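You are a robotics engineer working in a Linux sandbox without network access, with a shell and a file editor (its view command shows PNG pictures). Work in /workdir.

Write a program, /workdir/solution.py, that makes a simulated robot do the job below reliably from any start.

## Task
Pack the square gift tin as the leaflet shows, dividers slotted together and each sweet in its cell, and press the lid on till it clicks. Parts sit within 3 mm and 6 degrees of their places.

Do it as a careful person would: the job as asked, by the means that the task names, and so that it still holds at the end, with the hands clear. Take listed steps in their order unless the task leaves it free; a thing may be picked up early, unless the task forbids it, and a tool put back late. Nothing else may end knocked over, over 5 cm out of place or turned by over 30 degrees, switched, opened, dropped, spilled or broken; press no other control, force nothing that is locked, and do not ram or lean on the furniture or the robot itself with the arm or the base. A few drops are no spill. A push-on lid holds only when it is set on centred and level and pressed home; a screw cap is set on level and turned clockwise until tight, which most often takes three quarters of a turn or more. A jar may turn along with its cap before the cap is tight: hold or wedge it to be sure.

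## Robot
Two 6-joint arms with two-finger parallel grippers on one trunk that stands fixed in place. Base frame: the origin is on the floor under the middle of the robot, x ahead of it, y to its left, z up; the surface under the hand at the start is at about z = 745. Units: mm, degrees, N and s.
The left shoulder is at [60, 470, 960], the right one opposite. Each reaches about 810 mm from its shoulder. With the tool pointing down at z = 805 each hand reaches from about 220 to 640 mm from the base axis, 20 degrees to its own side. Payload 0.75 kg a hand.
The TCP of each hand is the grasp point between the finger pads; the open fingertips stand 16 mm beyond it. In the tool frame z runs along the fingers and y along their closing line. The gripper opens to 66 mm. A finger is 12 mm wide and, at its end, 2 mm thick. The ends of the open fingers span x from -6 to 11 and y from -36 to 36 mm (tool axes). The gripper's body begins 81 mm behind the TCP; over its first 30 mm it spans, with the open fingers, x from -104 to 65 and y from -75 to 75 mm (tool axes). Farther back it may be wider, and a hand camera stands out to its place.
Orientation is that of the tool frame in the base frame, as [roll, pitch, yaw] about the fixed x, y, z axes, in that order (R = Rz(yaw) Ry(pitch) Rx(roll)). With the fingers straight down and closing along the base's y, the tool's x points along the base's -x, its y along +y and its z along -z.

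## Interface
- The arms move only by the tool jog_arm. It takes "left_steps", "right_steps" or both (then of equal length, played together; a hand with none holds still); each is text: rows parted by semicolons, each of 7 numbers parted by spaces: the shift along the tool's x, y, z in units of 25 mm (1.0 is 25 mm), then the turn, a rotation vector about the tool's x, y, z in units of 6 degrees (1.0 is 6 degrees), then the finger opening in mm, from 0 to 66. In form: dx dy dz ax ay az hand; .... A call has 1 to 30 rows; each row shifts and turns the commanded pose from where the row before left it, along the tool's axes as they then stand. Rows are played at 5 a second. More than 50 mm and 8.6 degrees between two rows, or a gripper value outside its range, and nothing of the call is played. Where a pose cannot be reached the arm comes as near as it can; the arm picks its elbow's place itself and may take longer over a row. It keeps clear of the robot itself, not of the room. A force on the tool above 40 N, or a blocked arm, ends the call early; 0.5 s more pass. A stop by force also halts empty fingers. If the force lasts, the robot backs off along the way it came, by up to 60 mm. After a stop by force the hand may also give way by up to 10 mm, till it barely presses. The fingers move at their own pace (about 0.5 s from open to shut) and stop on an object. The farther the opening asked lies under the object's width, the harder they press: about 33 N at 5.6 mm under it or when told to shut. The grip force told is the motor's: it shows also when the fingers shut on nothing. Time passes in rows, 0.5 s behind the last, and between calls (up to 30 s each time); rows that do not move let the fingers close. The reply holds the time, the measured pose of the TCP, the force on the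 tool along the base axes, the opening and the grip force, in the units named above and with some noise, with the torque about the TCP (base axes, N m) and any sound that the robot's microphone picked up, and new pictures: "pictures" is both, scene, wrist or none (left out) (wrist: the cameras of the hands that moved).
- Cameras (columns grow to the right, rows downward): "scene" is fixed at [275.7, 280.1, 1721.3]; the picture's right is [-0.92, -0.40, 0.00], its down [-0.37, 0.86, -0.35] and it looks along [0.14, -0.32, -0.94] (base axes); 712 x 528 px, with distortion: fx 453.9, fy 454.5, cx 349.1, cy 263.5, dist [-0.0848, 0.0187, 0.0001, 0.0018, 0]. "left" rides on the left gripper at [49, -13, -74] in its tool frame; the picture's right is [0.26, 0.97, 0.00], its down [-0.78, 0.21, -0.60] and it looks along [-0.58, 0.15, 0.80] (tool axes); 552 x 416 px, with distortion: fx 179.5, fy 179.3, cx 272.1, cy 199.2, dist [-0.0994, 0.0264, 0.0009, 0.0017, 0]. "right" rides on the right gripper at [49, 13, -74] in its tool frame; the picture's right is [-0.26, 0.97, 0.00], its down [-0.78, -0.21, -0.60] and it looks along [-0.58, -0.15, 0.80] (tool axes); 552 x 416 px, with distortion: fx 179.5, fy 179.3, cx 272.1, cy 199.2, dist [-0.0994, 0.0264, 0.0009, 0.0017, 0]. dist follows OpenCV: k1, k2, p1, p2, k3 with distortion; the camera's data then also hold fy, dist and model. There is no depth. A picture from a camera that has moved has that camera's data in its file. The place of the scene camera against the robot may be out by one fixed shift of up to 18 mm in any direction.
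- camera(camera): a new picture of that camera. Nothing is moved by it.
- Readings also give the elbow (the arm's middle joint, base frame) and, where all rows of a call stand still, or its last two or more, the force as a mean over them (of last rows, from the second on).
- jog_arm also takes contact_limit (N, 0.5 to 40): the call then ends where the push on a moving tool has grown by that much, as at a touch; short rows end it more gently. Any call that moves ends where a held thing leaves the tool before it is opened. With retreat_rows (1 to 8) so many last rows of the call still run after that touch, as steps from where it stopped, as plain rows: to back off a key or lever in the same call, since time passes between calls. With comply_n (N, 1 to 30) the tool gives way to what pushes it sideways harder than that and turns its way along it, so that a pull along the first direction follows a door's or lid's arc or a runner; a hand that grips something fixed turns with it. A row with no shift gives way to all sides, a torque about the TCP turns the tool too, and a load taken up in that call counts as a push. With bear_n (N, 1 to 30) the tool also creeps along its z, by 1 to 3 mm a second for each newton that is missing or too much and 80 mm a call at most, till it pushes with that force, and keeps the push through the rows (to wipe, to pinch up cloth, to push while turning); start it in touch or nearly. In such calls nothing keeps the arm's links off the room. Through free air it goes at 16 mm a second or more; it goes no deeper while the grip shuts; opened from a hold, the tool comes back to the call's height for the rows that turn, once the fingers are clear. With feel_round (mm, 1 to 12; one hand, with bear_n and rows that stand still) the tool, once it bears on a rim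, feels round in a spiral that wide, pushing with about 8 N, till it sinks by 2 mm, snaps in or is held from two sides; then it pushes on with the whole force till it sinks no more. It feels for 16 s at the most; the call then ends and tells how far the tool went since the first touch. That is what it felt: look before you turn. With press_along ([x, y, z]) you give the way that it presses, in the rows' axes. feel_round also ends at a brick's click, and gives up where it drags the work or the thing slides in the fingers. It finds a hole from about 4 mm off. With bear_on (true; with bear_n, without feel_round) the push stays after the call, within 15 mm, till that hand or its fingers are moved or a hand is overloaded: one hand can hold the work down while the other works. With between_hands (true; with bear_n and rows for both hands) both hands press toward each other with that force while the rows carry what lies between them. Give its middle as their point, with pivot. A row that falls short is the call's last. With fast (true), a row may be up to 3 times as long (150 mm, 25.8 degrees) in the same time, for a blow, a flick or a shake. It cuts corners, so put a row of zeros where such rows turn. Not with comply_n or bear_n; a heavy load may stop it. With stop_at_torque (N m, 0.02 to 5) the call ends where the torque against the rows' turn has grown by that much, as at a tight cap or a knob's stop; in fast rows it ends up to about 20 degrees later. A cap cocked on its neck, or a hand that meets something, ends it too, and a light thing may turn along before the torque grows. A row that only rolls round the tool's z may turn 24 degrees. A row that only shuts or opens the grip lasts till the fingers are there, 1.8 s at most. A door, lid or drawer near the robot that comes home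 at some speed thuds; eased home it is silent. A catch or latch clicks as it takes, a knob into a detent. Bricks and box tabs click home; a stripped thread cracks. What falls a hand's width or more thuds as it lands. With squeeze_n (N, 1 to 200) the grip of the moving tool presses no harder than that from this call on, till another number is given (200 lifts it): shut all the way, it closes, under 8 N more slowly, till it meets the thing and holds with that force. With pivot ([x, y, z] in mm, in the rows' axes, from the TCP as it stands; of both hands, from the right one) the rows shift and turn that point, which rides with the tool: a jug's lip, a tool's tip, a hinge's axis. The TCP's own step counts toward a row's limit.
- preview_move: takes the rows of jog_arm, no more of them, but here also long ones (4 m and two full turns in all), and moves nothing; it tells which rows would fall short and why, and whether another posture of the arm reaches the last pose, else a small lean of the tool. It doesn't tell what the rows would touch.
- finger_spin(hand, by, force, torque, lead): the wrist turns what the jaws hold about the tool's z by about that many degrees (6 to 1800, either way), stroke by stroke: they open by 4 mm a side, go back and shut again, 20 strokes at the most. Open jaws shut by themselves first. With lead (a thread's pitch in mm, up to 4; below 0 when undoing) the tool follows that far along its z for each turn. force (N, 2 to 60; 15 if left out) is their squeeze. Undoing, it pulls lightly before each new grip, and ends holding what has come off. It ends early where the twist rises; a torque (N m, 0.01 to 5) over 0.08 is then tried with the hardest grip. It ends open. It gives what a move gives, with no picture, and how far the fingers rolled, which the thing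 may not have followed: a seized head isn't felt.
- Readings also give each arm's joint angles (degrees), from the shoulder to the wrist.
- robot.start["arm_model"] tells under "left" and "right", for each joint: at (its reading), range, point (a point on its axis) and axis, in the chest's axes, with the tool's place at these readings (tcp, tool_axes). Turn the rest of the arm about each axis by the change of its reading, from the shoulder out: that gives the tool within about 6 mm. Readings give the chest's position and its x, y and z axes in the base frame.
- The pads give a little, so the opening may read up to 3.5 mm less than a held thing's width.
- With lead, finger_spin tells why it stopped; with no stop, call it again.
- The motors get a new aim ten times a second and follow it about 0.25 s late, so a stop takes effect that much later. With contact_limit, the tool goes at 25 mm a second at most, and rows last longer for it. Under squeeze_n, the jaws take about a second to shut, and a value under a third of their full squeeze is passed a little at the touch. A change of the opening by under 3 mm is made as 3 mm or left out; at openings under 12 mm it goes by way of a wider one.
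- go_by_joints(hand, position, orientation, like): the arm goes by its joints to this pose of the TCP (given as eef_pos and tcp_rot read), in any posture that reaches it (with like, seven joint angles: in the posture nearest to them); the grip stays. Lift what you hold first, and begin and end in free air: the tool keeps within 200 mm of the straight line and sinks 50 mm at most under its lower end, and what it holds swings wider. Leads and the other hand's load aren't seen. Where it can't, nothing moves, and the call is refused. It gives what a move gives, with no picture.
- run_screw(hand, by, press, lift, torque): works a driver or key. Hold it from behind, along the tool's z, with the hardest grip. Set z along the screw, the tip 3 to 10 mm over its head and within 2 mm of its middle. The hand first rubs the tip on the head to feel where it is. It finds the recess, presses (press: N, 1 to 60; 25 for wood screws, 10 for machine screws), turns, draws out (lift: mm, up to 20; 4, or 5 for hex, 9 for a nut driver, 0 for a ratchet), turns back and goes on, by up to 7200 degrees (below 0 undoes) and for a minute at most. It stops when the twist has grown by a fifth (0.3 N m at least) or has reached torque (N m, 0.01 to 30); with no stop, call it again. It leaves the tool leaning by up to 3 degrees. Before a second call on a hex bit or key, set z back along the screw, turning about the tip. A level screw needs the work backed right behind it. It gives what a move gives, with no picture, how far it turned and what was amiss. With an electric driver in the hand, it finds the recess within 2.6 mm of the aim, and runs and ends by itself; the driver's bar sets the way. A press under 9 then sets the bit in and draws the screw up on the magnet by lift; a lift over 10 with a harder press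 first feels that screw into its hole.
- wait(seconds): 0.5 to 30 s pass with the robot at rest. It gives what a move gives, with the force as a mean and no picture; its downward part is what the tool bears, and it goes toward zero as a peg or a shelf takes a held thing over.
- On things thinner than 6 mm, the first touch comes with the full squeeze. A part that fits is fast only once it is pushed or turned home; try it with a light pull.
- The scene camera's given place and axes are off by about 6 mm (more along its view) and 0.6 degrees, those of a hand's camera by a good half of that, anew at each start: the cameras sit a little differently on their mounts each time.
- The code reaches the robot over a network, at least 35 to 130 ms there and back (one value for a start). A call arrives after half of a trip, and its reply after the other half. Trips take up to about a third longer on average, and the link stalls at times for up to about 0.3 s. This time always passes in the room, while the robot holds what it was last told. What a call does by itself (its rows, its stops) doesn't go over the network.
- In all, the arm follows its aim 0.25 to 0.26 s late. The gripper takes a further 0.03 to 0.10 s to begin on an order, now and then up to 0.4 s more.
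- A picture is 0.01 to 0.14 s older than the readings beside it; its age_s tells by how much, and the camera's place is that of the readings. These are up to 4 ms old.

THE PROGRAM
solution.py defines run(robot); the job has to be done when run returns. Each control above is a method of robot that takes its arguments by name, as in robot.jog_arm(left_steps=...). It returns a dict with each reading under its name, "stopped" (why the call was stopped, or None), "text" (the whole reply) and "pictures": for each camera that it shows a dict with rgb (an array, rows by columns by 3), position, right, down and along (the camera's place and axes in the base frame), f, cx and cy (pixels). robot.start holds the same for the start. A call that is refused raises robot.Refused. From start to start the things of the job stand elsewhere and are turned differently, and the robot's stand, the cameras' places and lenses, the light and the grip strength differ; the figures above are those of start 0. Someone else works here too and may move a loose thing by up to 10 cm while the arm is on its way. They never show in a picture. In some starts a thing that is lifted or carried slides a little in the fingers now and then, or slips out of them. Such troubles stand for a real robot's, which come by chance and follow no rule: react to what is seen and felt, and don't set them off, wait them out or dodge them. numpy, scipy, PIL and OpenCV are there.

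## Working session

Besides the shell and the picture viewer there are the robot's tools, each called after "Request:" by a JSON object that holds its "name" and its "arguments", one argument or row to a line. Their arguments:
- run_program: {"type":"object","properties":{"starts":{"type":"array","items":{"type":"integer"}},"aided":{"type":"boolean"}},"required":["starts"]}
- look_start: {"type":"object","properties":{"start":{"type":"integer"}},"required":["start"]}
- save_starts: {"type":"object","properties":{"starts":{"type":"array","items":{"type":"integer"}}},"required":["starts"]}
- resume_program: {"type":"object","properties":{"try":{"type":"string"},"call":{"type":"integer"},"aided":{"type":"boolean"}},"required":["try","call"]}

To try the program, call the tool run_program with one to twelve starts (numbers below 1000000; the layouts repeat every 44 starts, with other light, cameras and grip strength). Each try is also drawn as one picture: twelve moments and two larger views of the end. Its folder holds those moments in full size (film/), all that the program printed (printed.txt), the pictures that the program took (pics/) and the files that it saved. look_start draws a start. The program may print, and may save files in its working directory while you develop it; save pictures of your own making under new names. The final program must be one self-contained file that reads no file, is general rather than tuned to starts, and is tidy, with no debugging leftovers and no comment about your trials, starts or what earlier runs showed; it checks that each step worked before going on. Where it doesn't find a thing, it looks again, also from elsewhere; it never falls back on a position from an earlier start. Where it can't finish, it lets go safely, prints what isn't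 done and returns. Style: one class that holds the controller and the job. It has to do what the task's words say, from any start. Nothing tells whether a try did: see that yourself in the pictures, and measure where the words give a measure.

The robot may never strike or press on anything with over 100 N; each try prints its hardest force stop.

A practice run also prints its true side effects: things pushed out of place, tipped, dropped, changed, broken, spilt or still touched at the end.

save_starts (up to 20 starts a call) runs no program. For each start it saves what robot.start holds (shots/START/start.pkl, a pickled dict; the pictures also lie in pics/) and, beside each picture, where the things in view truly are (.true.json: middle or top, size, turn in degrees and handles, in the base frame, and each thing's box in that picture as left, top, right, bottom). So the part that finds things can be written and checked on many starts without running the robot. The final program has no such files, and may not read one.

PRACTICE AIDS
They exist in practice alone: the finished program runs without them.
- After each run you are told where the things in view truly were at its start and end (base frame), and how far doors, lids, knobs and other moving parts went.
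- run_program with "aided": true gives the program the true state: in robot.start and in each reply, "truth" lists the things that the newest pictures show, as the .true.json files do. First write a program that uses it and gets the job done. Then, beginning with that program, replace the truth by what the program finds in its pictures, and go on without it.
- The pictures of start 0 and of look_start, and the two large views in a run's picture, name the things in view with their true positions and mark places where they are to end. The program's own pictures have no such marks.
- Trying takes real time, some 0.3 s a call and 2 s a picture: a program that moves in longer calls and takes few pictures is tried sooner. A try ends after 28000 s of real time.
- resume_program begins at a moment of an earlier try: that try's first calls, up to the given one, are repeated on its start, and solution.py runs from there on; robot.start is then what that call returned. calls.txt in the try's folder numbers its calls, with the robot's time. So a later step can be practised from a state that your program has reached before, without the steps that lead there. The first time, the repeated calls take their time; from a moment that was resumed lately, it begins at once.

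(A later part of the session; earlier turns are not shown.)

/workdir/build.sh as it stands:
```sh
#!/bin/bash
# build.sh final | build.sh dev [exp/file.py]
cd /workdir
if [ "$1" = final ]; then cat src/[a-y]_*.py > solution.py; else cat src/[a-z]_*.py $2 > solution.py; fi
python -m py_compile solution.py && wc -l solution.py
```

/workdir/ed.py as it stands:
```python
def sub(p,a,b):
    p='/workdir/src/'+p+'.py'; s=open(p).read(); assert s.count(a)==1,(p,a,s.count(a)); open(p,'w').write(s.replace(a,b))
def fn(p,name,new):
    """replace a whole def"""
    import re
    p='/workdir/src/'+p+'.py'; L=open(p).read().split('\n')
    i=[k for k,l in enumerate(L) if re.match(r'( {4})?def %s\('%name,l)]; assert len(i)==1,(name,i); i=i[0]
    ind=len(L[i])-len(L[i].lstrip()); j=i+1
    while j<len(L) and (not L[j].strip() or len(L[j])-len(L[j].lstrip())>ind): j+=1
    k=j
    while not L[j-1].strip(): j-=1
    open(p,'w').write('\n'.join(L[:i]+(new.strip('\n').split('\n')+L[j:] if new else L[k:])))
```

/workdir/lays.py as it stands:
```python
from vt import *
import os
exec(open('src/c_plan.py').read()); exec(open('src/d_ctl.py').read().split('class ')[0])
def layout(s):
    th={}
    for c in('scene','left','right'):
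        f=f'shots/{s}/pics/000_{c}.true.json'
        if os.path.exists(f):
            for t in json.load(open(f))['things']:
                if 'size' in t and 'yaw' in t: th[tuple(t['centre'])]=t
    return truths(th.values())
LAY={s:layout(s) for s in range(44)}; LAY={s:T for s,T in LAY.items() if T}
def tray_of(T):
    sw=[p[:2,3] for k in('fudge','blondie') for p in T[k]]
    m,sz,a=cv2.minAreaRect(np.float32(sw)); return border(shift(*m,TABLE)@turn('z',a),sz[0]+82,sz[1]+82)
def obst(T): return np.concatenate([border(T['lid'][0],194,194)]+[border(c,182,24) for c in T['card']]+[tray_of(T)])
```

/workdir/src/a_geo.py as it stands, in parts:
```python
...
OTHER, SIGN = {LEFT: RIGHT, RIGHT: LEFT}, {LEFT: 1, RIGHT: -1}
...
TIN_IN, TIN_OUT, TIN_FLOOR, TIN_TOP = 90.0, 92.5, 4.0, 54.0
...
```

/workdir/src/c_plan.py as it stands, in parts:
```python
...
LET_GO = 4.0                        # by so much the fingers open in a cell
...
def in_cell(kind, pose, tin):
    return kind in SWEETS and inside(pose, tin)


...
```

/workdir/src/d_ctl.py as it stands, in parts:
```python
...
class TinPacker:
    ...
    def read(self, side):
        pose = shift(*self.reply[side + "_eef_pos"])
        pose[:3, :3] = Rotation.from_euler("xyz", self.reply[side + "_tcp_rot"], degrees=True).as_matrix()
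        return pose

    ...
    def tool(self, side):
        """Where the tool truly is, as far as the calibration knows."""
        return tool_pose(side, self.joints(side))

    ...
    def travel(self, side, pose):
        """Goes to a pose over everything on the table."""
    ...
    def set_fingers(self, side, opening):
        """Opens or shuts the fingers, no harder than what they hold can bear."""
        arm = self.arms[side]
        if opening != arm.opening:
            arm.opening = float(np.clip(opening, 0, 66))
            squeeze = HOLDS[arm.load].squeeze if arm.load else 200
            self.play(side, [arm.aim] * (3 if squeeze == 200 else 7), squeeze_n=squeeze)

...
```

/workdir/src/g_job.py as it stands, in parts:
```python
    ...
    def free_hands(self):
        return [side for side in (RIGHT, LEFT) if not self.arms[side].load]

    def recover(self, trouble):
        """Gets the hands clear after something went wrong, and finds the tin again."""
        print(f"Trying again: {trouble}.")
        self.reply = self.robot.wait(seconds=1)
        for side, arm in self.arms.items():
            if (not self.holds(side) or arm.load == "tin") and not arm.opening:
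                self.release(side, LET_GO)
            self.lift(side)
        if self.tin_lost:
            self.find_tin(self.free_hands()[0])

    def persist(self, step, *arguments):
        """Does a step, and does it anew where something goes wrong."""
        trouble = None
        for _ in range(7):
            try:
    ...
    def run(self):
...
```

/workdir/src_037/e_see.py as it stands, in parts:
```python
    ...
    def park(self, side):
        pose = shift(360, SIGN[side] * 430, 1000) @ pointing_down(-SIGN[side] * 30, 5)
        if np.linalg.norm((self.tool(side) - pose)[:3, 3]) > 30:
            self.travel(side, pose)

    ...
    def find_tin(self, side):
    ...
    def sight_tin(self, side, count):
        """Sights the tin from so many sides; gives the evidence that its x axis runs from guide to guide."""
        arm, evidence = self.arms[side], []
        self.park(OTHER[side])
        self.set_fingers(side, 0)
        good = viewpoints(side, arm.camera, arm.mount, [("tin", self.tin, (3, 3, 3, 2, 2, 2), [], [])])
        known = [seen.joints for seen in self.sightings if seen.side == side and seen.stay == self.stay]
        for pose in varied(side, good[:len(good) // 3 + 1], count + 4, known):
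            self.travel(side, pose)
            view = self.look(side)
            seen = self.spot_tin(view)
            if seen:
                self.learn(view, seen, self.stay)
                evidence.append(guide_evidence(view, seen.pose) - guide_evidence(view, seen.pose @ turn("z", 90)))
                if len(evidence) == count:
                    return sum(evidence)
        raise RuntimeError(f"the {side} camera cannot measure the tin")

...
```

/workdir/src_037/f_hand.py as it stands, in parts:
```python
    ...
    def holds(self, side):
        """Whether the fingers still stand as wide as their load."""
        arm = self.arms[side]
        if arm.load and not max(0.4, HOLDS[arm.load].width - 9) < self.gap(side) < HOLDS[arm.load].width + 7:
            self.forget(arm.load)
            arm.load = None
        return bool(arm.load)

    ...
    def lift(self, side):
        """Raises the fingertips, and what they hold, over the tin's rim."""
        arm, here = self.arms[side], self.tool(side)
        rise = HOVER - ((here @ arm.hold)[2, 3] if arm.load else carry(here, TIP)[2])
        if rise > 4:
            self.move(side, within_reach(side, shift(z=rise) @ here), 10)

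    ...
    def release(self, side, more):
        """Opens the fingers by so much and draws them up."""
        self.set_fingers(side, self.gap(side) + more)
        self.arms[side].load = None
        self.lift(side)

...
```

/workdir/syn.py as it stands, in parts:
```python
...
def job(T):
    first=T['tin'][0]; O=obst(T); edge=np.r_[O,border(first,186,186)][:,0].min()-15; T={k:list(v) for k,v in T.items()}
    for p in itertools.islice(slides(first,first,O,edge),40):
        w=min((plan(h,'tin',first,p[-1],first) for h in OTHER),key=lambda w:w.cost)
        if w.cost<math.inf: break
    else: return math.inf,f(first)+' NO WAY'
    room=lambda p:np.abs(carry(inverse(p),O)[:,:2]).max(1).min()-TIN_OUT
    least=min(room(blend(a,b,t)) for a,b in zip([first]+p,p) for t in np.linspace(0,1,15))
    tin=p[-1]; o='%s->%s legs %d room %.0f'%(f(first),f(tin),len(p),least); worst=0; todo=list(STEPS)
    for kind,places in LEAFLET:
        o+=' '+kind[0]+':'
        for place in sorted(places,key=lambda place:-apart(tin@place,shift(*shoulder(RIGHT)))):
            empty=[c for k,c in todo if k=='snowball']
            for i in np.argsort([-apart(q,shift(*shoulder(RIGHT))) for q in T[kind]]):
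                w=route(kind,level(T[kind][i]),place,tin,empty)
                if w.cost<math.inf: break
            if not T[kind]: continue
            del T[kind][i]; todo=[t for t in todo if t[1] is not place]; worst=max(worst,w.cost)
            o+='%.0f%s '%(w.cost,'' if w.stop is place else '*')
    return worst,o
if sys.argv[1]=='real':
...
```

```bash
cd /workdir && cat > /tmp/e.py <<'EOF'
from ed import *
fn('g_job','recover','''
    def recover(self, trouble):
        """Gets the hands clear after something went wrong, the upper one first, and finds the tin again."""
        print(f"Trying again: {trouble}.")
        self.reply = self.robot.wait(seconds=1)
        halted = any(arm.lost_aim for arm in self.arms.values())
        for side, arm in sorted(self.arms.items(), key=lambda item: -self.tool(item[0])[2, 3]):
            if (not self.holds(side) or arm.load == "tin") and not arm.opening:
                self.release(side, LET_GO)
            self.lift(side)
            if halted and not arm.load:
                self.park(side)
        if self.tin_lost:
            self.find_tin(self.free_hands()[0])
''')
sub('f_hand','''        self.set_fingers(side, 0)
        self.travel(side, poses[0])''','''        if self.arms[way.side].lost_aim or SIGN[side] * (self.tool(way.side) - self.tin)[1, 3] > TIN_OUT:
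            self.lift(way.side)             # the working hand is in the way
            self.park(way.side)
        self.set_fingers(side, 0)
        self.travel(side, poses[0])''')
EOF
PYTHONPATH=.:$PYTHONPATH python /tmp/e.py; cat rs.sh; grep -n "OFFSET fudge" runs/039_start185/log.txt; cat ev.py; grep SNAP runs/039_start{32,76,120}/log.txt | grep -v "t 4[6-9]"
```

```text
#!/bin/bash
# rs.sh RUN N [code]
cd /workdir; printf 'def main(j):\n    j.restore("%s", %s)\n    %s\n' $1 $2 "${3:-j.fill()}" > exp/resume.py; ./build.sh dev exp/resume.py
640:  OFFSET fudge [ 60. -60.   4.] [-0.84 -0.22 -0.27 -0.01 -0.04 -0.98]
675:  OFFSET fudge [60. 60.  4.] [-0.6   0.24  0.01  0.04  0.05 -0.57]
710:  OFFSET fudge [-60. -60.   4.] [ 1.53  0.38  0.01 -0.11  0.07 -1.02]
744:  OFFSET fudge [-60.  60.   4.] [-0.12  0.41  0.1  -0.1   0.07 -0.45]
778:  OFFSET fudge [ 60. -60.   4.] [-0.29 -0.36 -0.24 -0.31 -0.01 -1.24]
781:  OFFSET fudge [60. 60.  4.] [-0.3   0.64 -0.13 -0.05 -0.01 -0.43]
784:  OFFSET fudge [-60. -60.   4.] [ 1.78  0.01 -0.04 -0.37  0.27 -0.97]
787:  OFFSET fudge [-60.  60.   4.] [-0.5   0.32 -0.17 -0.12  0.19 -0.96]
992:  OFFSET fudge [ 60. -60.   4.] [-0.39 -0.56 -0.23 -0.3   0.02 -1.45]
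995:  OFFSET fudge [60. 60.  4.] [-0.33  0.38 -0.11 -0.13  0.   -0.4 ]
998:  OFFSET fudge [-60. -60.   4.] [ 1.69 -0.12  0.01 -0.41  0.25 -0.91]
1001:  OFFSET fudge [-60.  60.   4.] [-0.5   0.16 -0.27 -0.1   0.16 -0.96]
from vt import *
exec(open('src/c_plan.py').read()); exec(open('src/d_ctl.py').read().split('class ')[0])
import glob
for r in sorted(glob.glob('runs/%s*/views.pkl'%sys.argv[1]),key=lambda r:int(r.split('start')[1].split('/')[0])):
    V=pickle.load(open(r,'rb')); res={}
    for v in V:
        if not v['truth']: continue
        T=truths(v['truth'])
        if 'tin' not in T: continue
        tin=T['tin'][0]
        for t in v['truth']:
            k=[b for a,b in NM.items() if a in t['name'] and 'holder' not in t['name']]
            if not k or k[0]=='tin': continue
            k=k[0]; p=inverse(tin)@shift(*t['centre'][:2],t['foot_top_z'][0])@turn('z',t['yaw'])
            for i,(kk,pl) in enumerate(STEPS):
                if kk==k and np.linalg.norm((p-pl)[:3,3])<8: res[i]=(np.linalg.norm((p-pl)[:3,3]),0 if k=='snowball' else abs(wrap(yaw_of(p)-yaw_of(pl),180 if k in('fudge','card') else 90)),t['tilt'])
    print(r.split('/')[1],' '.join('%s%.1f%s%s'%(STEPS[i][0][0],d,'/%d'%a if a>1 else '','t%d'%t if t else '') for i,(d,a,t) in sorted(res.items())))
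runs/039_start32/log.txt:SNAP 120 ('card', array([  0., -30.,   4.])) t 338
runs/039_start32/log.txt:SNAP 181 ('card', array([ 0., 30.,  4.])) t 428
runs/039_start76/log.txt:SNAP 118 ('card', array([  0., -30.,   4.])) t 330
runs/039_start76/log.txt:SNAP 175 ('card', array([ 0., 30.,  4.])) t 411
runs/039_start120/log.txt:SNAP 119 ('card', array([  0., -30.,   4.])) t 329
runs/039_start120/log.txt:SNAP 172 ('card', array([ 0., 30.,  4.])) t 413
```

```bash
cd /workdir && grep -l "follow card.*tip \[ *-\?4[0-9]\." runs/*/log.txt; grep -h "PICK" runs/0{25,26,28,30,31,35,39}_*/log.txt | awk '{print $2,$3}' | sort | uniq -c; grep -H "PICK left \(fudge\|snow\|blondie\).*\[ *[0-9.]* *-\(1[0-9][0-9]\|[6-9][0-9]\)\.\] " runs/0{25,26,28,30,31,35,39}_*/log.txt | head -5; grep -H "PICK right blondie" runs/0[23]*/log.txt | grep -v "\[0. 0.\]" | head -5
cat > /tmp/e.py <<'EOF'
s=open('syn.py').read()
s=s.replace("o+='%.0f%s '%(w.cost,'' if w.stop is place else '*')","o+='%.0f%s '%(w.cost,'' if w.stop is place else '*')\n            if w.cost<math.inf: print('W',kind,w.side,'via' if w.stop is not place else 'direct','end' if kind=='card' and w.grip[0,3]<-20 else '','steep' if abs(np.degrees(np.arcsin(w.grip[2,0])))>26 else '','cross' if w.cost>40 else '',file=sys.stderr)")
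open('syn.py','w').write(s)
EOF
python /tmp/e.py; (OMP_NUM_THREADS=1 timeout 500 python syn.py 300 400 > /tmp/o1 2>/tmp/e1 & OMP_NUM_THREADS=1 timeout 500 python syn.py 100 200 > /tmp/o2 2>/tmp/e2; wait); cat /tmp/o1 /tmp/o2 | wc -l; cat /tmp/e1 /tmp/e2 | sort | uniq -c;  cat /tmp/o1 /tmp/o2 | sort -k3,3gr | head -4
```

```text
runs/022_start16/log.txt
     68 left blondie
    327 left card
     97 left fudge
     88 left lid
     50 left snowball
     59 left tin
    188 right blondie
      3 right card
    342 right fudge
    332 right snowball
     35 right tin
runs/025_start63/log.txt:  PICK left fudge [317.   3.] [ 60. -60.] cost 3.4 lean 0 roll 0 6 yaw -90 turn 180 notch 0.00
runs/025_start90/log.txt:  PICK left fudge [332.  38.] [ 60. -60.] cost 3.1 lean 0 roll 0 6 yaw -89 turn 180 notch 0.00
runs/025_start90/log.txt:  PICK left snowball [332.  39.] [  0. -60.] cost 1.2 lean 0 roll 0 0 yaw -89 turn 45 notch 0.00
runs/026_start57/log.txt:  PICK left fudge [323.  45.] [ 60. -60.] cost 3.0 lean 0 roll 0 6 yaw -90 turn -0 notch 0.00
runs/026_start57/log.txt:  PICK left snowball [322.  46.] [  0. -60.] cost 0.9 lean 0 roll 0 0 yaw -89 turn -120 notch 0.00
runs/024_start48/log.txt:  PICK right blondie [403.  33.] [  11. -275.] cost 4.0 lean 12 roll 0 0 yaw 85 turn 180 notch 0.00
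runs/024_start48/log.txt:  PICK right blondie [426.  34.] [  -0. -275.] cost 6.2 lean 16 roll 0 0 yaw 87 turn 180 notch 0.00
runs/024_start50/log.txt:  PICK right blondie [376.  23.] [  30. -251.] cost 2.6 lean 8 roll 0 0 yaw 93 turn -90 notch 0.00
runs/024_start53/log.txt:  PICK right blondie [305. -60.] [-319. -117.] cost 0.7 lean 0 roll 0 0 yaw 85 turn 0 notch 0.00
runs/024_start59/log.txt:  PICK right blondie [337. -11.] [ 10. 217.] cost 1.2 lean 0 roll 0 0 yaw 89 turn 90 notch 0.00
165
    325 W blondie right direct   
      7 W blondie right direct  steep 
    658 W card left direct   
      1 W card left direct  steep 
      2 W card left direct end  
      1 W card left direct end steep 
      1 W card right direct   
      1 W fudge left direct   
    519 W fudge right direct   
    143 W fudge right via   
      1 W fudge right via   cross
    161 W lid left direct   
      4 W lid left direct  steep 
      1 W snowball left direct   
    636 W snowball right direct   
      1 W snowball right direct  steep 
     22 W snowball right via   
376 WORST inf (445,60,80)->(325,-9,88) legs 1 room 16 c:2 1  c:1 inf  b:3  b:1  f:10 5 4 4  s:3 2 1 1  l:2  lid (576,302,-89) rack [296. 284.] tray [ 453. -246.]
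113 WORST 44 (521,99,43)->(431,69,0) legs 3 room 9 c:1 2  c:2 1  b:28  b:12  f:44* 18* 20 8  s:16* 16* 12 5  l:8  lid (700,367,8) rack [432. 332.] tray [ 550. -179.]
341 WORST 30 (560,44,9)->(450,34,0) legs 1 room 21 c:2 6  c:5 2  b:30  b:9  f:20* 16* 15 6  s:18* 21* 6 3  l:10  lid (707,338,78) rack [470. 291.] tray [ 550. -191.]
373 WORST 30 (518,-61,60)->(408,-51,-90) legs 3 room 11 c:9 4  c:5 30  b:3  b:1  f:14 5 5 4  s:4 3 1 1  l:10  lid (681,254,78) rack [445. 165.] tray [ 498. -334.]
```

```bash
cd /workdir && cat > exp/force.py <<'EOF'

_grips = grips
def main(job):
    global grips
    tin = [t["centre"] for t in job.robot.start["truth"] if "gift" in t["name"]][0]
    modes = {(488, -91): "end", (427, -123): "end", (523, 1): "end", (464, -58): "end", (550, 34): "steep", (585, 73): "steep", (529, 2): "steep", (529, 118): "steep"}
    mode = next((m for p, m in modes.items() if math.dist(p, tin[:2]) < 3.5), None); print("mode", mode)
    def forced(kind):
        first = not any(k == kind for k, _ in job.packed) and not any(in_cell(t.kind, t.pose, job.tin) for t in job.loose)
        for cost, grip in _grips(kind):
            lean = -np.degrees(np.arcsin(grip[2, 0]))
            if mode == "end" and kind == "card": cost += 60 * (grip[0, 3] > -20)
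            if mode == "steep" and kind not in ("card", "tin") and first: cost += 90 * (lean < 34) + 20 * (lean < 38)
            yield cost, grip
    grips = forced
    job.run()
EOF
./build.sh dev exp/force.py
```

```text
1823 solution.py
```

Request:
{"name": "run_program", "arguments": {
  "starts": [32,76,120,128,9,0,122,10,121,125,21],
  "aided": true
}}

```text
start 32: the program ran to its end; ended at 1380 s after 712 calls; force stops 0; side effects: none; picture: runs/040_start32/film.png
truly, at the start (base frame, mm): square gift tin middle [545.0, -46.0, 772.0], turned 175.0 degrees; card divider middle [280.0, 141.0, 767.0], turned -94.0 degrees; card divider middle [320.0, 138.0, 767.0], turned -94.0 degrees; card divider middle [360.0, 135.0, 767.0], turned -94.0 degrees; card divider middle [400.0, 132.0, 767.0], turned -94.0 degrees; pecan fudge square middle [351.0, -253.0, 762.0], turned -102.0 degrees; pecan fudge square middle [406.0, -350.0, 762.0], turned -95.0 degrees; pecan fudge square middle [478.0, -264.0, 762.0], turned -88.0 degrees; pecan fudge square middle [467.0, -384.0, 762.0], turned -102.0 degrees; snowball cookie middle [345.0, -313.0, 765.0], turned -95.0 degrees; snowball cookie middle [412.0, -287.0, 765.0], turned -88.0 degrees; snowball cookie middle [473.0, -324.0, 765.0], turned -102.0 degrees; snowball cookie middle [534.0, -362.0, 765.0], turned -95.0 degrees; blondie square middle [340.0, -372.0, 758.0], turned -88.0 degrees; blondie square middle [539.0, -298.0, 758.0], turned -102.0 degrees; square tin lid middle [543.0, 292.0, 767.0], turned 93.0 degrees
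truly, at the end (base frame, mm): square gift tin middle [327.0, -49.0, 772.0], turned 178.0 degrees; square tin lid middle [327.0, -49.0, 808.0], turned 88.0 degrees; green gumdrop middle [362.0, 506.0, 770.0], turned -90.0 degrees; lollipop middle [482.0, 512.0, 781.0], turned -90.0 degrees; red gumdrop middle [422.0, 506.0, 770.0], turned -90.0 degrees; yellow gumdrop middle [392.0, 554.0, 770.0], turned -90.0 degrees; lollipop middle [547.0, 512.0, 781.0], turned -90.0 degrees; oblong serving dish middle [441.0, -321.0, 750.0], turned -95.0 degrees; candy board middle [462.0, 530.0, 754.0], turned -90.0 degrees; peppermint stick middle [514.0, 555.0, 768.0], turned -90.0 degrees; green tree cookie middle [402.0, 650.0, 788.0], turned -90.0 degrees; green tree cookie middle [452.0, 650.0, 788.0], turned -90.0 degrees; white tree cookie middle [502.0, 650.0, 796.0], turned -90.0 degrees; short slotted holder middle [477.0, 650.0, 753.0], turned -90.0 degrees; white tree cookie middle [552.0, 650.0, 796.0], turned -90.0 degrees; divider holder middle [340.0, 136.0, 753.0], turned -94.0 degrees
mode None
#49 Trying again: the sightings of the tin disagree.
The tin is packed and its lid has clicked.
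calls 712 sim 1380 real 1668

start 76: the program ran to its end; ended at 1357 s after 749 calls; force stops 0; side effects: none; picture: runs/040_start76/film.png
truly, at the start (base frame, mm): square gift tin middle [545.0, -46.0, 772.0], turned 175.0 degrees; card divider middle [280.0, 141.0, 767.0], turned -94.0 degrees; card divider middle [320.0, 138.0, 767.0], turned -94.0 degrees; card divider middle [360.0, 135.0, 767.0], turned -94.0 degrees; card divider middle [400.0, 132.0, 767.0], turned -94.0 degrees; pecan fudge square middle [351.0, -253.0, 762.0], turned -102.0 degrees; pecan fudge square middle [406.0, -350.0, 762.0], turned -95.0 degrees; pecan fudge square middle [478.0, -264.0, 762.0], turned -88.0 degrees; pecan fudge square middle [468.0, -384.0, 762.0], turned -102.0 degrees; snowball cookie middle [345.0, -313.0, 765.0], turned -95.0 degrees; snowball cookie middle [412.0, -286.0, 765.0], turned -88.0 degrees; snowball cookie middle [473.0, -324.0, 765.0], turned -102.0 degrees; snowball cookie middle [534.0, -362.0, 765.0], turned -95.0 degrees; blondie square middle [340.0, -372.0, 758.0], turned -88.0 degrees; blondie square middle [540.0, -298.0, 758.0], turned -102.0 degrees; square tin lid middle [542.0, 292.0, 767.0], turned 93.0 degrees
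truly, at the end (base frame, mm): square gift tin middle [311.0, -51.0, 772.0], turned 179.0 degrees; square tin lid middle [311.0, -51.0, 808.0], turned 89.0 degrees; green gumdrop middle [362.0, 506.0, 770.0], turned -90.0 degrees; lollipop middle [482.0, 512.0, 781.0], turned -90.0 degrees; red gumdrop middle [422.0, 506.0, 770.0], turned -90.0 degrees; yellow gumdrop middle [392.0, 554.0, 770.0], turned -90.0 degrees; lollipop middle [547.0, 512.0, 781.0], turned -90.0 degrees; oblong serving dish middle [441.0, -321.0, 750.0], turned -95.0 degrees; candy board middle [462.0, 530.0, 754.0], turned -90.0 degrees; peppermint stick middle [514.0, 555.0, 768.0], turned -90.0 degrees; green tree cookie middle [402.0, 650.0, 788.0], turned -90.0 degrees; green tree cookie middle [452.0, 650.0, 788.0], turned -90.0 degrees; white tree cookie middle [502.0, 650.0, 796.0], turned -90.0 degrees; short slotted holder middle [477.0, 650.0, 753.0], turned -90.0 degrees; white tree cookie middle [552.0, 650.0, 796.0], turned -90.0 degrees; divider holder middle [341.0, 136.0, 753.0], turned -94.0 degrees
mode None
The tin is packed and its lid has clicked.
calls 749 sim 1357 real 1676

start 120: the program ran to its end; ended at 1565 s after 861 calls; force stops 0; side effects: none; picture: runs/040_start120/film.png
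truly, at the start (base frame, mm): square gift tin middle [545.0, -46.0, 772.0], turned 175.0 degrees; card divider middle [280.0, 141.0, 767.0], turned -94.0 degrees; card divider middle [320.0, 138.0, 767.0], turned -94.0 degrees; card divider middle [360.0, 135.0, 767.0], turned -94.0 degrees; card divider middle [400.0, 132.0, 767.0], turned -94.0 degrees; pecan fudge square middle [351.0, -253.0, 762.0], turned -102.0 degrees; pecan fudge square middle [406.0, -350.0, 762.0], turned -95.0 degrees; pecan fudge square middle [478.0, -264.0, 762.0], turned -88.0 degrees; pecan fudge square middle [467.0, -384.0, 762.0], turned -102.0 degrees; snowball cookie middle [345.0, -313.0, 765.0], turned -95.0 degrees; snowball cookie middle [412.0, -287.0, 765.0], turned -88.0 degrees; snowball cookie middle [473.0, -324.0, 765.0], turned -102.0 degrees; snowball cookie middle [534.0, -362.0, 765.0], turned -95.0 degrees; blondie square middle [340.0, -372.0, 758.0], turned -88.0 degrees; blondie square middle [539.0, -298.0, 758.0], turned -102.0 degrees; square tin lid middle [543.0, 292.0, 767.0], turned 93.0 degrees
truly, at the end (base frame, mm): square gift tin middle [306.0, -51.0, 772.0], turned -180.0 degrees; square tin lid middle [306.0, -51.0, 808.0], turned 90.0 degrees; green gumdrop middle [362.0, 506.0, 770.0], turned -90.0 degrees; lollipop middle [482.0, 512.0, 781.0], turned -90.0 degrees; red gumdrop middle [422.0, 506.0, 770.0], turned -90.0 degrees; yellow gumdrop middle [392.0, 554.0, 770.0], turned -90.0 degrees; lollipop middle [547.0, 512.0, 781.0], turned -90.0 degrees; oblong serving dish middle [441.0, -321.0, 750.0], turned -95.0 degrees; candy board middle [462.0, 530.0, 754.0], turned -90.0 degrees; peppermint stick middle [514.0, 555.0,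 768.0], turned -90.0 degrees; green tree cookie middle [402.0, 650.0, 788.0], turned -90.0 degrees; green tree cookie middle [452.0, 650.0, 788.0], turned -90.0 degrees; white tree cookie middle [502.0, 650.0, 796.0], turned -90.0 degrees; short slotted holder middle [477.0, 650.0, 753.0], turned -90.0 degrees; white tree cookie middle [552.0, 650.0, 796.0], turned -90.0 degrees; divider holder middle [340.0, 136.0, 753.0], turned -95.0 degrees
mode None
#168 Trying again: the tin is not where it was.
#387 Trying again: the blondie is not where it was.
#414 Trying again: the blondie is not where it was.
#441 Trying again: the blondie is not where it was.
#468 Trying again: the blondie is not where it was.
#709 Trying again: the snowball is not where it was.
The tin is packed and its lid has clicked.
calls 861 sim 1565 real 2035

start 128: the program ran to its end; ended at 1452 s after 750 calls; force stops 0; side effects: none; picture: runs/040_start128/film.png
truly, at the start (base frame, mm): square gift tin middle [488.0, -90.0, 772.0], turned -174.0 degrees; card divider middle [412.0, 195.0, 767.0], turned -93.0 degrees; card divider middle [452.0, 192.0, 767.0], turned -93.0 degrees; card divider middle [492.0, 190.0, 767.0], turned -93.0 degrees; card divider middle [532.0, 188.0, 767.0], turned -93.0 degrees; pecan fudge square middle [487.0, -264.0, 762.0], turned -99.0 degrees; pecan fudge square middle [549.0, -357.0, 762.0], turned -92.0 degrees; pecan fudge square middle [615.0, -267.0, 762.0], turned -85.0 degrees; pecan fudge square middle [612.0, -387.0, 762.0], turned -99.0 degrees; snowball cookie middle [486.0, -324.0, 765.0], turned -92.0 degrees; snowball cookie middle [550.0, -293.0, 765.0], turned -85.0 degrees; snowball cookie middle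 [614.0, -327.0, 765.0], turned -99.0 degrees; snowball cookie middle [677.0, -361.0, 765.0], turned -92.0 degrees; blondie square middle [484.0, -384.0, 758.0], turned -85.0 degrees; blondie square middle [678.0, -297.0, 758.0], turned -99.0 degrees; square tin lid middle [667.0, 230.0, 767.0], turned -90.0 degrees
truly, at the end (base frame, mm): square gift tin middle [409.0, 2.0, 772.0], turned 176.0 degrees; square tin lid middle [409.0, 2.0, 808.0], turned -94.0 degrees; green gumdrop middle [462.0, 506.0, 770.0], turned -90.0 degrees; red gumdrop middle [522.0, 506.0, 770.0], turned -90.0 degrees; yellow gumdrop middle [492.0, 554.0, 770.0], turned -90.0 degrees; lollipop middle [582.0, 512.0, 781.0], turned -90.0 degrees; candy board middle [562.0, 530.0, 754.0], turned -90.0 degrees; green tree cookie middle [502.0, 650.0, 788.0], turned -90.0 degrees; oblong serving dish middle [582.0, -326.0, 750.0], turned -92.0 degrees; lollipop middle [647.0, 512.0, 781.0], turned -90.0 degrees; divider holder middle [470.0, 192.0, 753.0], turned -93.0 degrees; green tree cookie middle [552.0, 650.0, 788.0], turned -90.0 degrees; peppermint stick middle [614.0, 555.0, 768.0], turned -90.0 degrees; white tree cookie middle [602.0, 650.0, 796.0], turned -90.0 degrees; short slotted holder middle [577.0, 650.0, 753.0], turned -90.0 degrees; white tree cookie middle [652.0, 650.0, 796.0], turned -90.0 degrees
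mode end
#144 Trying again: the tin is not where it was.
The tin is packed and its lid has clicked.
calls 750 sim 1452 real 1822

start 9: the program ran to its end; ended at 1336 s after 706 calls; force stops 0; side effects: none; picture: runs/040_start9/film.png
truly, at the start (base frame, mm): square gift tin middle [427.0, -123.0, 772.0], turned -91.0 degrees; card divider middle [287.0, 194.0, 767.0], turned -87.0 degrees; card divider middle [327.0, 196.0, 767.0], turned -87.0 degrees; card divider middle [367.0, 198.0, 767.0], turned -87.0 degrees; card divider middle [407.0, 201.0, 767.0], turned -87.0 degrees; pecan fudge square middle [410.0, -321.0, 762.0], turned -92.0 degrees; pecan fudge square middle [482.0, -407.0, 762.0], turned -85.0 degrees; pecan fudge square middle [537.0, -310.0, 762.0], turned -78.0 degrees; pecan fudge square middle [548.0, -429.0, 762.0], turned -92.0 degrees; snowball cookie middle [415.0, -381.0, 765.0], turned -85.0 degrees; snowball cookie middle [476.0, -343.0, 765.0], turned -78.0 degrees; snowball cookie middle [543.0, -369.0, 765.0], turned -92.0 degrees; snowball cookie middle [609.0, -396.0, 765.0], turned -85.0 degrees; blondie square middle [420.0, -440.0, 758.0], turned -78.0 degrees; blondie square middle [604.0, -332.0, 758.0], turned -92.0 degrees; square tin lid middle [543.0, 119.0, 767.0], turned -88.0 degrees
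truly, at the end (base frame, mm): square gift tin middle [330.0, -14.0, 772.0], turned -90.0 degrees; square tin lid middle [330.0, -14.0, 808.0], turned -90.0 degrees; green gumdrop middle [362.0, 456.0, 770.0], turned -90.0 degrees; lollipop middle [482.0, 462.0, 781.0], turned -90.0 degrees; red gumdrop middle [422.0, 456.0, 770.0], turned -90.0 degrees; yellow gumdrop middle [392.0, 504.0, 770.0], turned -90.0 degrees; candy board middle [462.0, 480.0, 754.0], turned -90.0 degrees; lollipop middle [547.0, 462.0, 781.0], turned -90.0 degrees; green tree cookie middle [402.0, 600.0, 788.0], turned -90.0 degrees; peppermint stick middle [514.0, 505.0, 768.0], turned -90.0 degrees; green tree cookie middle [452.0, 600.0, 788.0], turned -90.0 degrees; oblong serving dish middle [511.0, -372.0, 750.0], turned -85.0 degrees; white tree cookie middle [502.0, 600.0, 796.0], turned -90.0 degrees; short slotted holder middle [477.0, 600.0, 753.0], turned -90.0 degrees; white tree cookie middle [552.0, 600.0, 796.0], turned -90.0 degrees; divider holder middle [345.0, 198.0, 753.0], turned -86.0 degrees
mode end
#657 Trying again: the lid is not where it was.
The tin is packed and its lid has clicked.
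calls 706 sim 1336 real 1541

start 0: the program ran to its end; ended at 871 s after 458 calls; force stops 5, the hardest at 47 N; side effects: none; picture: runs/040_start0/film.png
truly, at the start (base frame, mm): square gift tin middle [523.0, 1.0, 772.0], turned -34.0 degrees; card divider middle [297.0, 256.0, 767.0], turned -70.0 degrees; card divider middle [334.0, 270.0, 767.0], turned -70.0 degrees; card divider middle [372.0, 284.0, 767.0], turned -70.0 degrees; card divider middle [410.0, 297.0, 767.0], turned -70.0 degrees; pecan fudge square middle [360.0, -211.0, 762.0], turned -101.0 degrees; pecan fudge square middle [417.0, -307.0, 762.0], turned -94.0 degrees; pecan fudge square middle [488.0, -220.0, 762.0], turned -87.0 degrees; pecan fudge square middle [478.0, -340.0, 762.0], turned -101.0 degrees; snowball cookie middle [355.0, -271.0, 765.0], turned -94.0 degrees; snowball cookie middle [422.0, -244.0, 765.0], turned -87.0 degrees; snowball cookie middle [483.0, -280.0, 765.0], turned -101.0 degrees; snowball cookie middle [544.0, -317.0, 765.0], turned -94.0 degrees; blondie square middle [351.0, -330.0, 758.0], turned -87.0 degrees; blondie square middle [549.0, -253.0, 758.0], turned -101.0 degrees; square tin lid middle [565.0, 267.0, 767.0], turned -93.0 degrees
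truly, at the end (base frame, mm): square gift tin middle [331.0, 265.0, 798.0], turned -68.0 degrees; card divider middle [360.0, 276.0, 796.0], turned -68.0 degrees; card divider middle [306.0, 256.0, 786.0], turned -82.0 degrees; card divider middle [376.0, 282.0, 767.0], turned -70.0 degrees; card divider middle [412.0, 297.0, 767.0], turned -70.0 degrees; pecan fudge square middle [348.0, -265.0, 762.0], turned -92.0 degrees; pecan fudge square middle [419.0, -351.0, 762.0], turned -86.0 degrees; pecan fudge square middle [475.0, -255.0, 762.0], turned -78.0 degrees; pecan fudge square middle [485.0, -374.0, 762.0], turned -92.0 degrees; snowball cookie middle [352.0, -325.0, 765.0], turned -86.0 degrees; snowball cookie middle [413.0, -288.0, 765.0], turned -79.0 degrees; snowball cookie middle [480.0, -315.0, 765.0], turned -92.0 degrees; snowball cookie middle [546.0, -341.0, 765.0], turned -85.0 degrees; blondie square middle [357.0, -384.0, 758.0], turned -79.0 degrees; blondie square middle [541.0, -278.0, 758.0], turned -92.0 degrees; square tin lid middle [565.0, 267.0, 767.0], turned -93.0 degrees
mode end
#175 Trying again: the tin is not where it was.
#255 Trying again: the left arm's move ended early (left hand out of reach, approached as far as the arm can).
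#298 Trying again: the left arm's move ended early (left hand out of reach, approached as far as the arm can).
#330 Trying again: the left arm's move ended early (left hand out of reach, approached as far as the arm can).
#379 Trying again: the tin is not where it was.
#396 Trying again: the tin is not to be seen.
Not done: card, card, card, blondie, blondie, fudge, fudge, fudge, fudge, snowball, snowball, snowball, snowball, lid (the tin is not to be seen).
#412 Trying again: the left arm's move ended early (stopped in row 5 (left hand): the force on the tool passed its limit at 47 N (the readings are from after the stop); the commanded pose is now the measured one).
#416 Trying again: the left arm's move ended early (stopped in row 5 (left hand): the force on the tool passed its limit at 47 N (the readings are from after the stop); the commanded pose is now the measured one).
#428 Trying again: the left arm's move ended early (stopped in row 6 (left hand): the force on the tool passed its limit at 41 N (the readings are from after the stop); the commanded pose is now the measured one).
#435 Trying again: the left arm's move ended early (stopped in row 6 (left hand): the force on the tool passed its limit at 45 N (the readings are from after the stop); the commanded pose is now the measured one).
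#445 Trying again: the left arm's move ended early (stopped in row 6 (left hand): the force on the tool passed its limit at 41 N (the readings are from after the stop); the commanded pose is now the measured one).
calls 458 sim 871 real 1241

start 122: the program ran to its end; ended at 1333 s after 723 calls; force stops 0; side effects: none; picture: runs/040_start122/film.png
truly, at the start (base frame, mm): square gift tin middle [464.0, -58.0, 772.0], turned -72.0 degrees; card divider middle [382.0, 205.0, 767.0], turned -95.0 degrees; card divider middle [422.0, 201.0, 767.0], turned -95.0 degrees; card divider middle [462.0, 198.0, 767.0], turned -95.0 degrees; card divider middle [502.0, 195.0, 767.0], turned -95.0 degrees; pecan fudge square middle [410.0, -290.0, 762.0], turned -86.0 degrees; pecan fudge square middle [490.0, -368.0, 762.0], turned -79.0 degrees; pecan fudge square middle [535.0, -265.0, 762.0], turned -72.0 degrees; pecan fudge square middle [559.0, -383.0, 762.0], turned -86.0 degrees; snowball cookie middle [421.0, -349.0, 765.0], turned -79.0 degrees; snowball cookie middle [478.0, -305.0, 765.0], turned -72.0 degrees; snowball cookie middle [547.0, -324.0, 765.0], turned -86.0 degrees; snowball cookie middle [616.0, -343.0, 765.0], turned -79.0 degrees; blondie square middle [433.0, -408.0, 758.0], turned -72.0 degrees; blondie square middle [603.0, -280.0, 758.0], turned -86.0 degrees; square tin lid middle [710.0, 326.0, 767.0], turned -147.0 degrees
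truly, at the end (base frame, mm): square gift tin middle [412.0, -1.0, 772.0], turned -91.0 degrees; square tin lid middle [412.0, -1.0, 808.0], turned 179.0 degrees; green gumdrop middle [462.0, 506.0, 770.0], turned -90.0 degrees; red gumdrop middle [522.0, 506.0, 770.0], turned -90.0 degrees; yellow gumdrop middle [492.0, 554.0, 770.0], turned -90.0 degrees; lollipop middle [582.0, 512.0, 781.0], turned -90.0 degrees; oblong serving dish middle [516.0, -330.0, 750.0], turned -79.0 degrees; candy board middle [562.0, 530.0, 754.0], turned -90.0 degrees; divider holder middle [441.0, 200.0, 753.0], turned -95.0 degrees; green tree cookie middle [502.0, 650.0, 788.0], turned -90.0 degrees; lollipop middle [647.0, 512.0, 781.0], turned -90.0 degrees; peppermint stick middle [614.0, 555.0, 768.0], turned -90.0 degrees; green tree cookie middle [552.0, 650.0, 788.0], turned -90.0 degrees; white tree cookie middle [602.0, 650.0, 796.0], turned -90.0 degrees; short slotted holder middle [577.0, 650.0, 753.0], turned -90.0 degrees; white tree cookie middle [652.0, 650.0, 796.0], turned -90.0 degrees
mode end
#371 Trying again: the fudge is not where it was.
The tin is packed and its lid has clicked.
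calls 723 sim 1333 real 1549

start 10: the program ran to its end; ended at 1485 s after 813 calls; force stops 0; side effects: none; picture: runs/040_start10/film.png
truly, at the start (base frame, mm): square gift tin middle [550.0, 34.0, 772.0], turned -63.0 degrees; card divider middle [396.0, 319.0, 767.0], turned -93.0 degrees; card divider middle [436.0, 317.0, 767.0], turned -93.0 degrees; card divider middle [476.0, 314.0, 767.0], turned -93.0 degrees; card divider middle [515.0, 312.0, 767.0], turned -93.0 degrees; pecan fudge square middle [485.0, -197.0, 762.0], turned -94.0 degrees; pecan fudge square middle [553.0, -286.0, 762.0], turned -87.0 degrees; pecan fudge square middle [613.0, -192.0, 762.0], turned -80.0 degrees; pecan fudge square middle [618.0, -311.0, 762.0], turned -94.0 degrees; snowball cookie middle [487.0, -257.0, 765.0], turned -87.0 degrees; snowball cookie middle [550.0, -222.0, 765.0], turned -80.0 degrees; snowball cookie middle [615.0, -252.0, 765.0], turned -94.0 degrees; snowball cookie middle [681.0, -281.0, 765.0], turned -87.0 degrees; blondie square middle [490.0, -317.0, 758.0], turned -80.0 degrees; blondie square middle [678.0, -217.0, 758.0], turned -94.0 degrees; square tin lid middle [651.0, 330.0, 767.0], turned -94.0 degrees
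truly, at the end (base frame, mm): square gift tin middle [418.0, 24.0, 772.0], turned -91.0 degrees; square tin lid middle [418.0, 24.0, 808.0], turned -91.0 degrees; green gumdrop middle [462.0, 556.0, 770.0], turned -90.0 degrees; divider holder middle [455.0, 316.0, 753.0], turned -94.0 degrees; red gumdrop middle [522.0, 556.0, 770.0], turned -90.0 degrees; yellow gumdrop middle [492.0, 604.0, 770.0], turned -90.0 degrees; lollipop middle [582.0, 562.0, 781.0], turned -90.0 degrees; candy board middle [562.0, 580.0, 754.0], turned -90.0 degrees; lollipop middle [647.0, 562.0, 781.0], turned -90.0 degrees; green tree cookie middle [502.0, 700.0, 788.0], turned -90.0 degrees; peppermint stick middle [614.0, 605.0, 768.0], turned -90.0 degrees; oblong serving dish middle [583.0, -253.0, 750.0], turned -87.0 degrees; green tree cookie middle [552.0, 700.0, 788.0], turned -90.0 degrees; white tree cookie middle [602.0, 700.0, 796.0], turned -90.0 degrees; short slotted holder middle [577.0, 700.0, 753.0], turned -90.0 degrees
mode steep
#77 Trying again: the tin is not where it was.
The tin is packed and its lid has clicked.
calls 813 sim 1484 real 1714

start 121: the program ran to its end; ended at 1553 s after 849 calls; force stops 0; side effects: none; picture: runs/040_start121/film.png
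truly, at the start (base frame, mm): square gift tin middle [585.0, 73.0, 772.0], turned -88.0 degrees; card divider middle [413.0, 261.0, 767.0], turned -78.0 degrees; card divider middle [452.0, 269.0, 767.0], turned -78.0 degrees; card divider middle [491.0, 277.0, 767.0], turned -78.0 degrees; card divider middle [530.0, 285.0, 767.0], turned -78.0 degrees; pecan fudge square middle [416.0, -118.0, 762.0], turned -94.0 degrees; pecan fudge square middle [484.0, -207.0, 762.0], turned -87.0 degrees; pecan fudge square middle [544.0, -112.0, 762.0], turned -80.0 degrees; pecan fudge square middle [549.0, -232.0, 762.0], turned -94.0 degrees; snowball cookie middle [419.0, -178.0, 765.0], turned -87.0 degrees; snowball cookie middle [481.0, -143.0, 765.0], turned -80.0 degrees; snowball cookie middle [547.0, -172.0, 765.0], turned -94.0 degrees; snowball cookie middle [612.0, -201.0, 765.0], turned -87.0 degrees; blondie square middle [421.0, -238.0, 758.0], turned -80.0 degrees; blondie square middle [609.0, -137.0, 758.0], turned -94.0 degrees; square tin lid middle [675.0, 318.0, 767.0], turned -90.0 degrees
truly, at the end (base frame, mm): square gift tin middle [413.0, 50.0, 772.0], turned -86.0 degrees; square tin lid middle [413.0, 50.0, 808.0], turned -176.0 degrees; divider holder middle [470.0, 273.0, 753.0], turned -78.0 degrees; green gumdrop middle [462.0, 606.0, 770.0], turned -90.0 degrees; red gumdrop middle [522.0, 606.0, 770.0], turned -90.0 degrees; lollipop middle [582.0, 612.0, 781.0], turned -90.0 degrees; yellow gumdrop middle [492.0, 654.0, 770.0], turned -90.0 degrees; candy board middle [562.0, 630.0, 754.0], turned -90.0 degrees; oblong serving dish middle [515.0, -173.0, 750.0], turned -87.0 degrees; lollipop middle [647.0, 612.0, 781.0],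 turned -90.0 degrees; peppermint stick middle [614.0, 655.0, 768.0], turned -90.0 degrees; green tree cookie middle [502.0, 750.0, 788.0], turned -90.0 degrees; green tree cookie middle [552.0, 750.0, 788.0], turned -90.0 degrees
mode steep
The tin is packed and its lid has clicked.
calls 849 sim 1553 real 1992

start 125: the program ran to its end; ended at 1410 s after 757 calls; force stops 0; side effects: none; picture: runs/040_start125/film.png
truly, at the start (base frame, mm): square gift tin middle [529.0, 2.0, 772.0], turned -86.0 degrees; card divider middle [388.0, 318.0, 767.0], turned -91.0 degrees; card divider middle [428.0, 318.0, 767.0], turned -91.0 degrees; card divider middle [468.0, 317.0, 767.0], turned -91.0 degrees; card divider middle [508.0, 317.0, 767.0], turned -91.0 degrees; pecan fudge square middle [483.0, -212.0, 762.0], turned -107.0 degrees; pecan fudge square middle [531.0, -313.0, 762.0], turned -100.0 degrees; pecan fudge square middle [610.0, -233.0, 762.0], turned -93.0 degrees; pecan fudge square middle [590.0, -352.0, 762.0], turned -107.0 degrees; snowball cookie middle [473.0, -271.0, 765.0], turned -100.0 degrees; snowball cookie middle [542.0, -250.0, 765.0], turned -93.0 degrees; snowball cookie middle [600.0, -293.0, 765.0], turned -107.0 degrees; snowball cookie middle [657.0, -335.0, 765.0], turned -100.0 degrees; blondie square middle [463.0, -330.0, 758.0], turned -93.0 degrees; blondie square middle [668.0, -272.0, 758.0], turned -107.0 degrees; square tin lid middle [668.0, 287.0, 767.0], turned -93.0 degrees
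truly, at the end (base frame, mm): square gift tin middle [409.0, 38.0, 772.0], turned -87.0 degrees; square tin lid middle [409.0, 38.0, 808.0], turned -87.0 degrees; green gumdrop middle [462.0, 556.0, 770.0], turned -90.0 degrees; divider holder middle [445.0, 318.0, 753.0], turned -91.0 degrees; red gumdrop middle [522.0, 556.0, 770.0], turned -90.0 degrees; yellow gumdrop middle [492.0, 604.0, 770.0], turned -90.0 degrees; lollipop middle [582.0, 562.0, 781.0], turned -90.0 degrees; candy board middle [562.0, 580.0, 754.0], turned -90.0 degrees; oblong serving dish middle [568.0, -287.0, 750.0], turned -100.0 degrees; lollipop middle [647.0, 562.0, 781.0], turned -90.0 degrees; green tree cookie middle [502.0, 700.0, 788.0], turned -90.0 degrees; peppermint stick middle [614.0, 605.0, 768.0], turned -90.0 degrees; green tree cookie middle [552.0, 700.0, 788.0], turned -90.0 degrees; white tree cookie middle [602.0, 700.0, 796.0], turned -90.0 degrees; short slotted holder middle [577.0, 700.0, 753.0], turned -90.0 degrees
mode steep
#712 Trying again: the lid is not where it was.
The tin is packed and its lid has clicked.
calls 757 sim 1410 real 1745

start 21: the program ran to its end; ended at 1595 s after 874 calls; force stops 0; side effects: none; picture: runs/040_start21/film.png
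truly, at the start (base frame, mm): square gift tin middle [529.0, 118.0, 772.0], turned -169.0 degrees; card divider middle [352.0, 418.0, 767.0], turned -83.0 degrees; card divider middle [392.0, 423.0, 767.0], turned -83.0 degrees; card divider middle [431.0, 428.0, 767.0], turned -83.0 degrees; card divider middle [471.0, 433.0, 767.0], turned -83.0 degrees; pecan fudge square middle [413.0, -165.0, 762.0], turned -75.0 degrees; pecan fudge square middle [508.0, -226.0, 762.0], turned -68.0 degrees; pecan fudge square middle [532.0, -117.0, 762.0], turned -61.0 degrees; pecan fudge square middle [577.0, -228.0, 762.0], turned -75.0 degrees; snowball cookie middle [436.0, -221.0, 765.0], turned -68.0 degrees; snowball cookie middle [483.0, -167.0, 765.0], turned -61.0 degrees; snowball cookie middle [555.0, -172.0, 765.0], turned -75.0 degrees; snowball cookie middle [626.0, -177.0, 765.0], turned -68.0 degrees; blondie square middle [459.0, -276.0, 758.0], turned -61.0 degrees; blondie square middle [602.0, -118.0, 758.0], turned -75.0 degrees; square tin lid middle [615.0, 394.0, 767.0], turned -87.0 degrees
truly, at the end (base frame, mm): square gift tin middle [393.0, 11.0, 772.0], turned -176.0 degrees; square tin lid middle [393.0, 11.0, 808.0], turned -86.0 degrees; divider holder middle [410.0, 425.0, 753.0], turned -83.0 degrees; green gumdrop middle [412.0, 656.0, 770.0], turned -90.0 degrees; red gumdrop middle [472.0, 656.0, 770.0], turned -90.0 degrees; lollipop middle [532.0, 662.0, 781.0], turned -90.0 degrees; yellow gumdrop middle [442.0, 704.0, 770.0], turned -90.0 degrees; oblong serving dish middle [525.0, -184.0, 750.0], turned -68.0 degrees; candy board middle [512.0, 680.0, 754.0], turned -90.0 degrees; lollipop middle [597.0, 662.0, 781.0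], turned -90.0 degrees; peppermint stick middle [564.0, 705.0, 768.0], turned -90.0 degrees
mode steep
#474 Trying again: the right arm's move ended early (stopped in row 8 (right hand): the held thing left the tool; the commanded pose is now the measured one).
#620 Trying again: the right arm's move ended early (stopped in row 10 (right hand): the held thing left the tool; the commanded pose is now the measured one).
The tin is packed and its lid has clicked.
calls 874 sim 1595 real 2048
```

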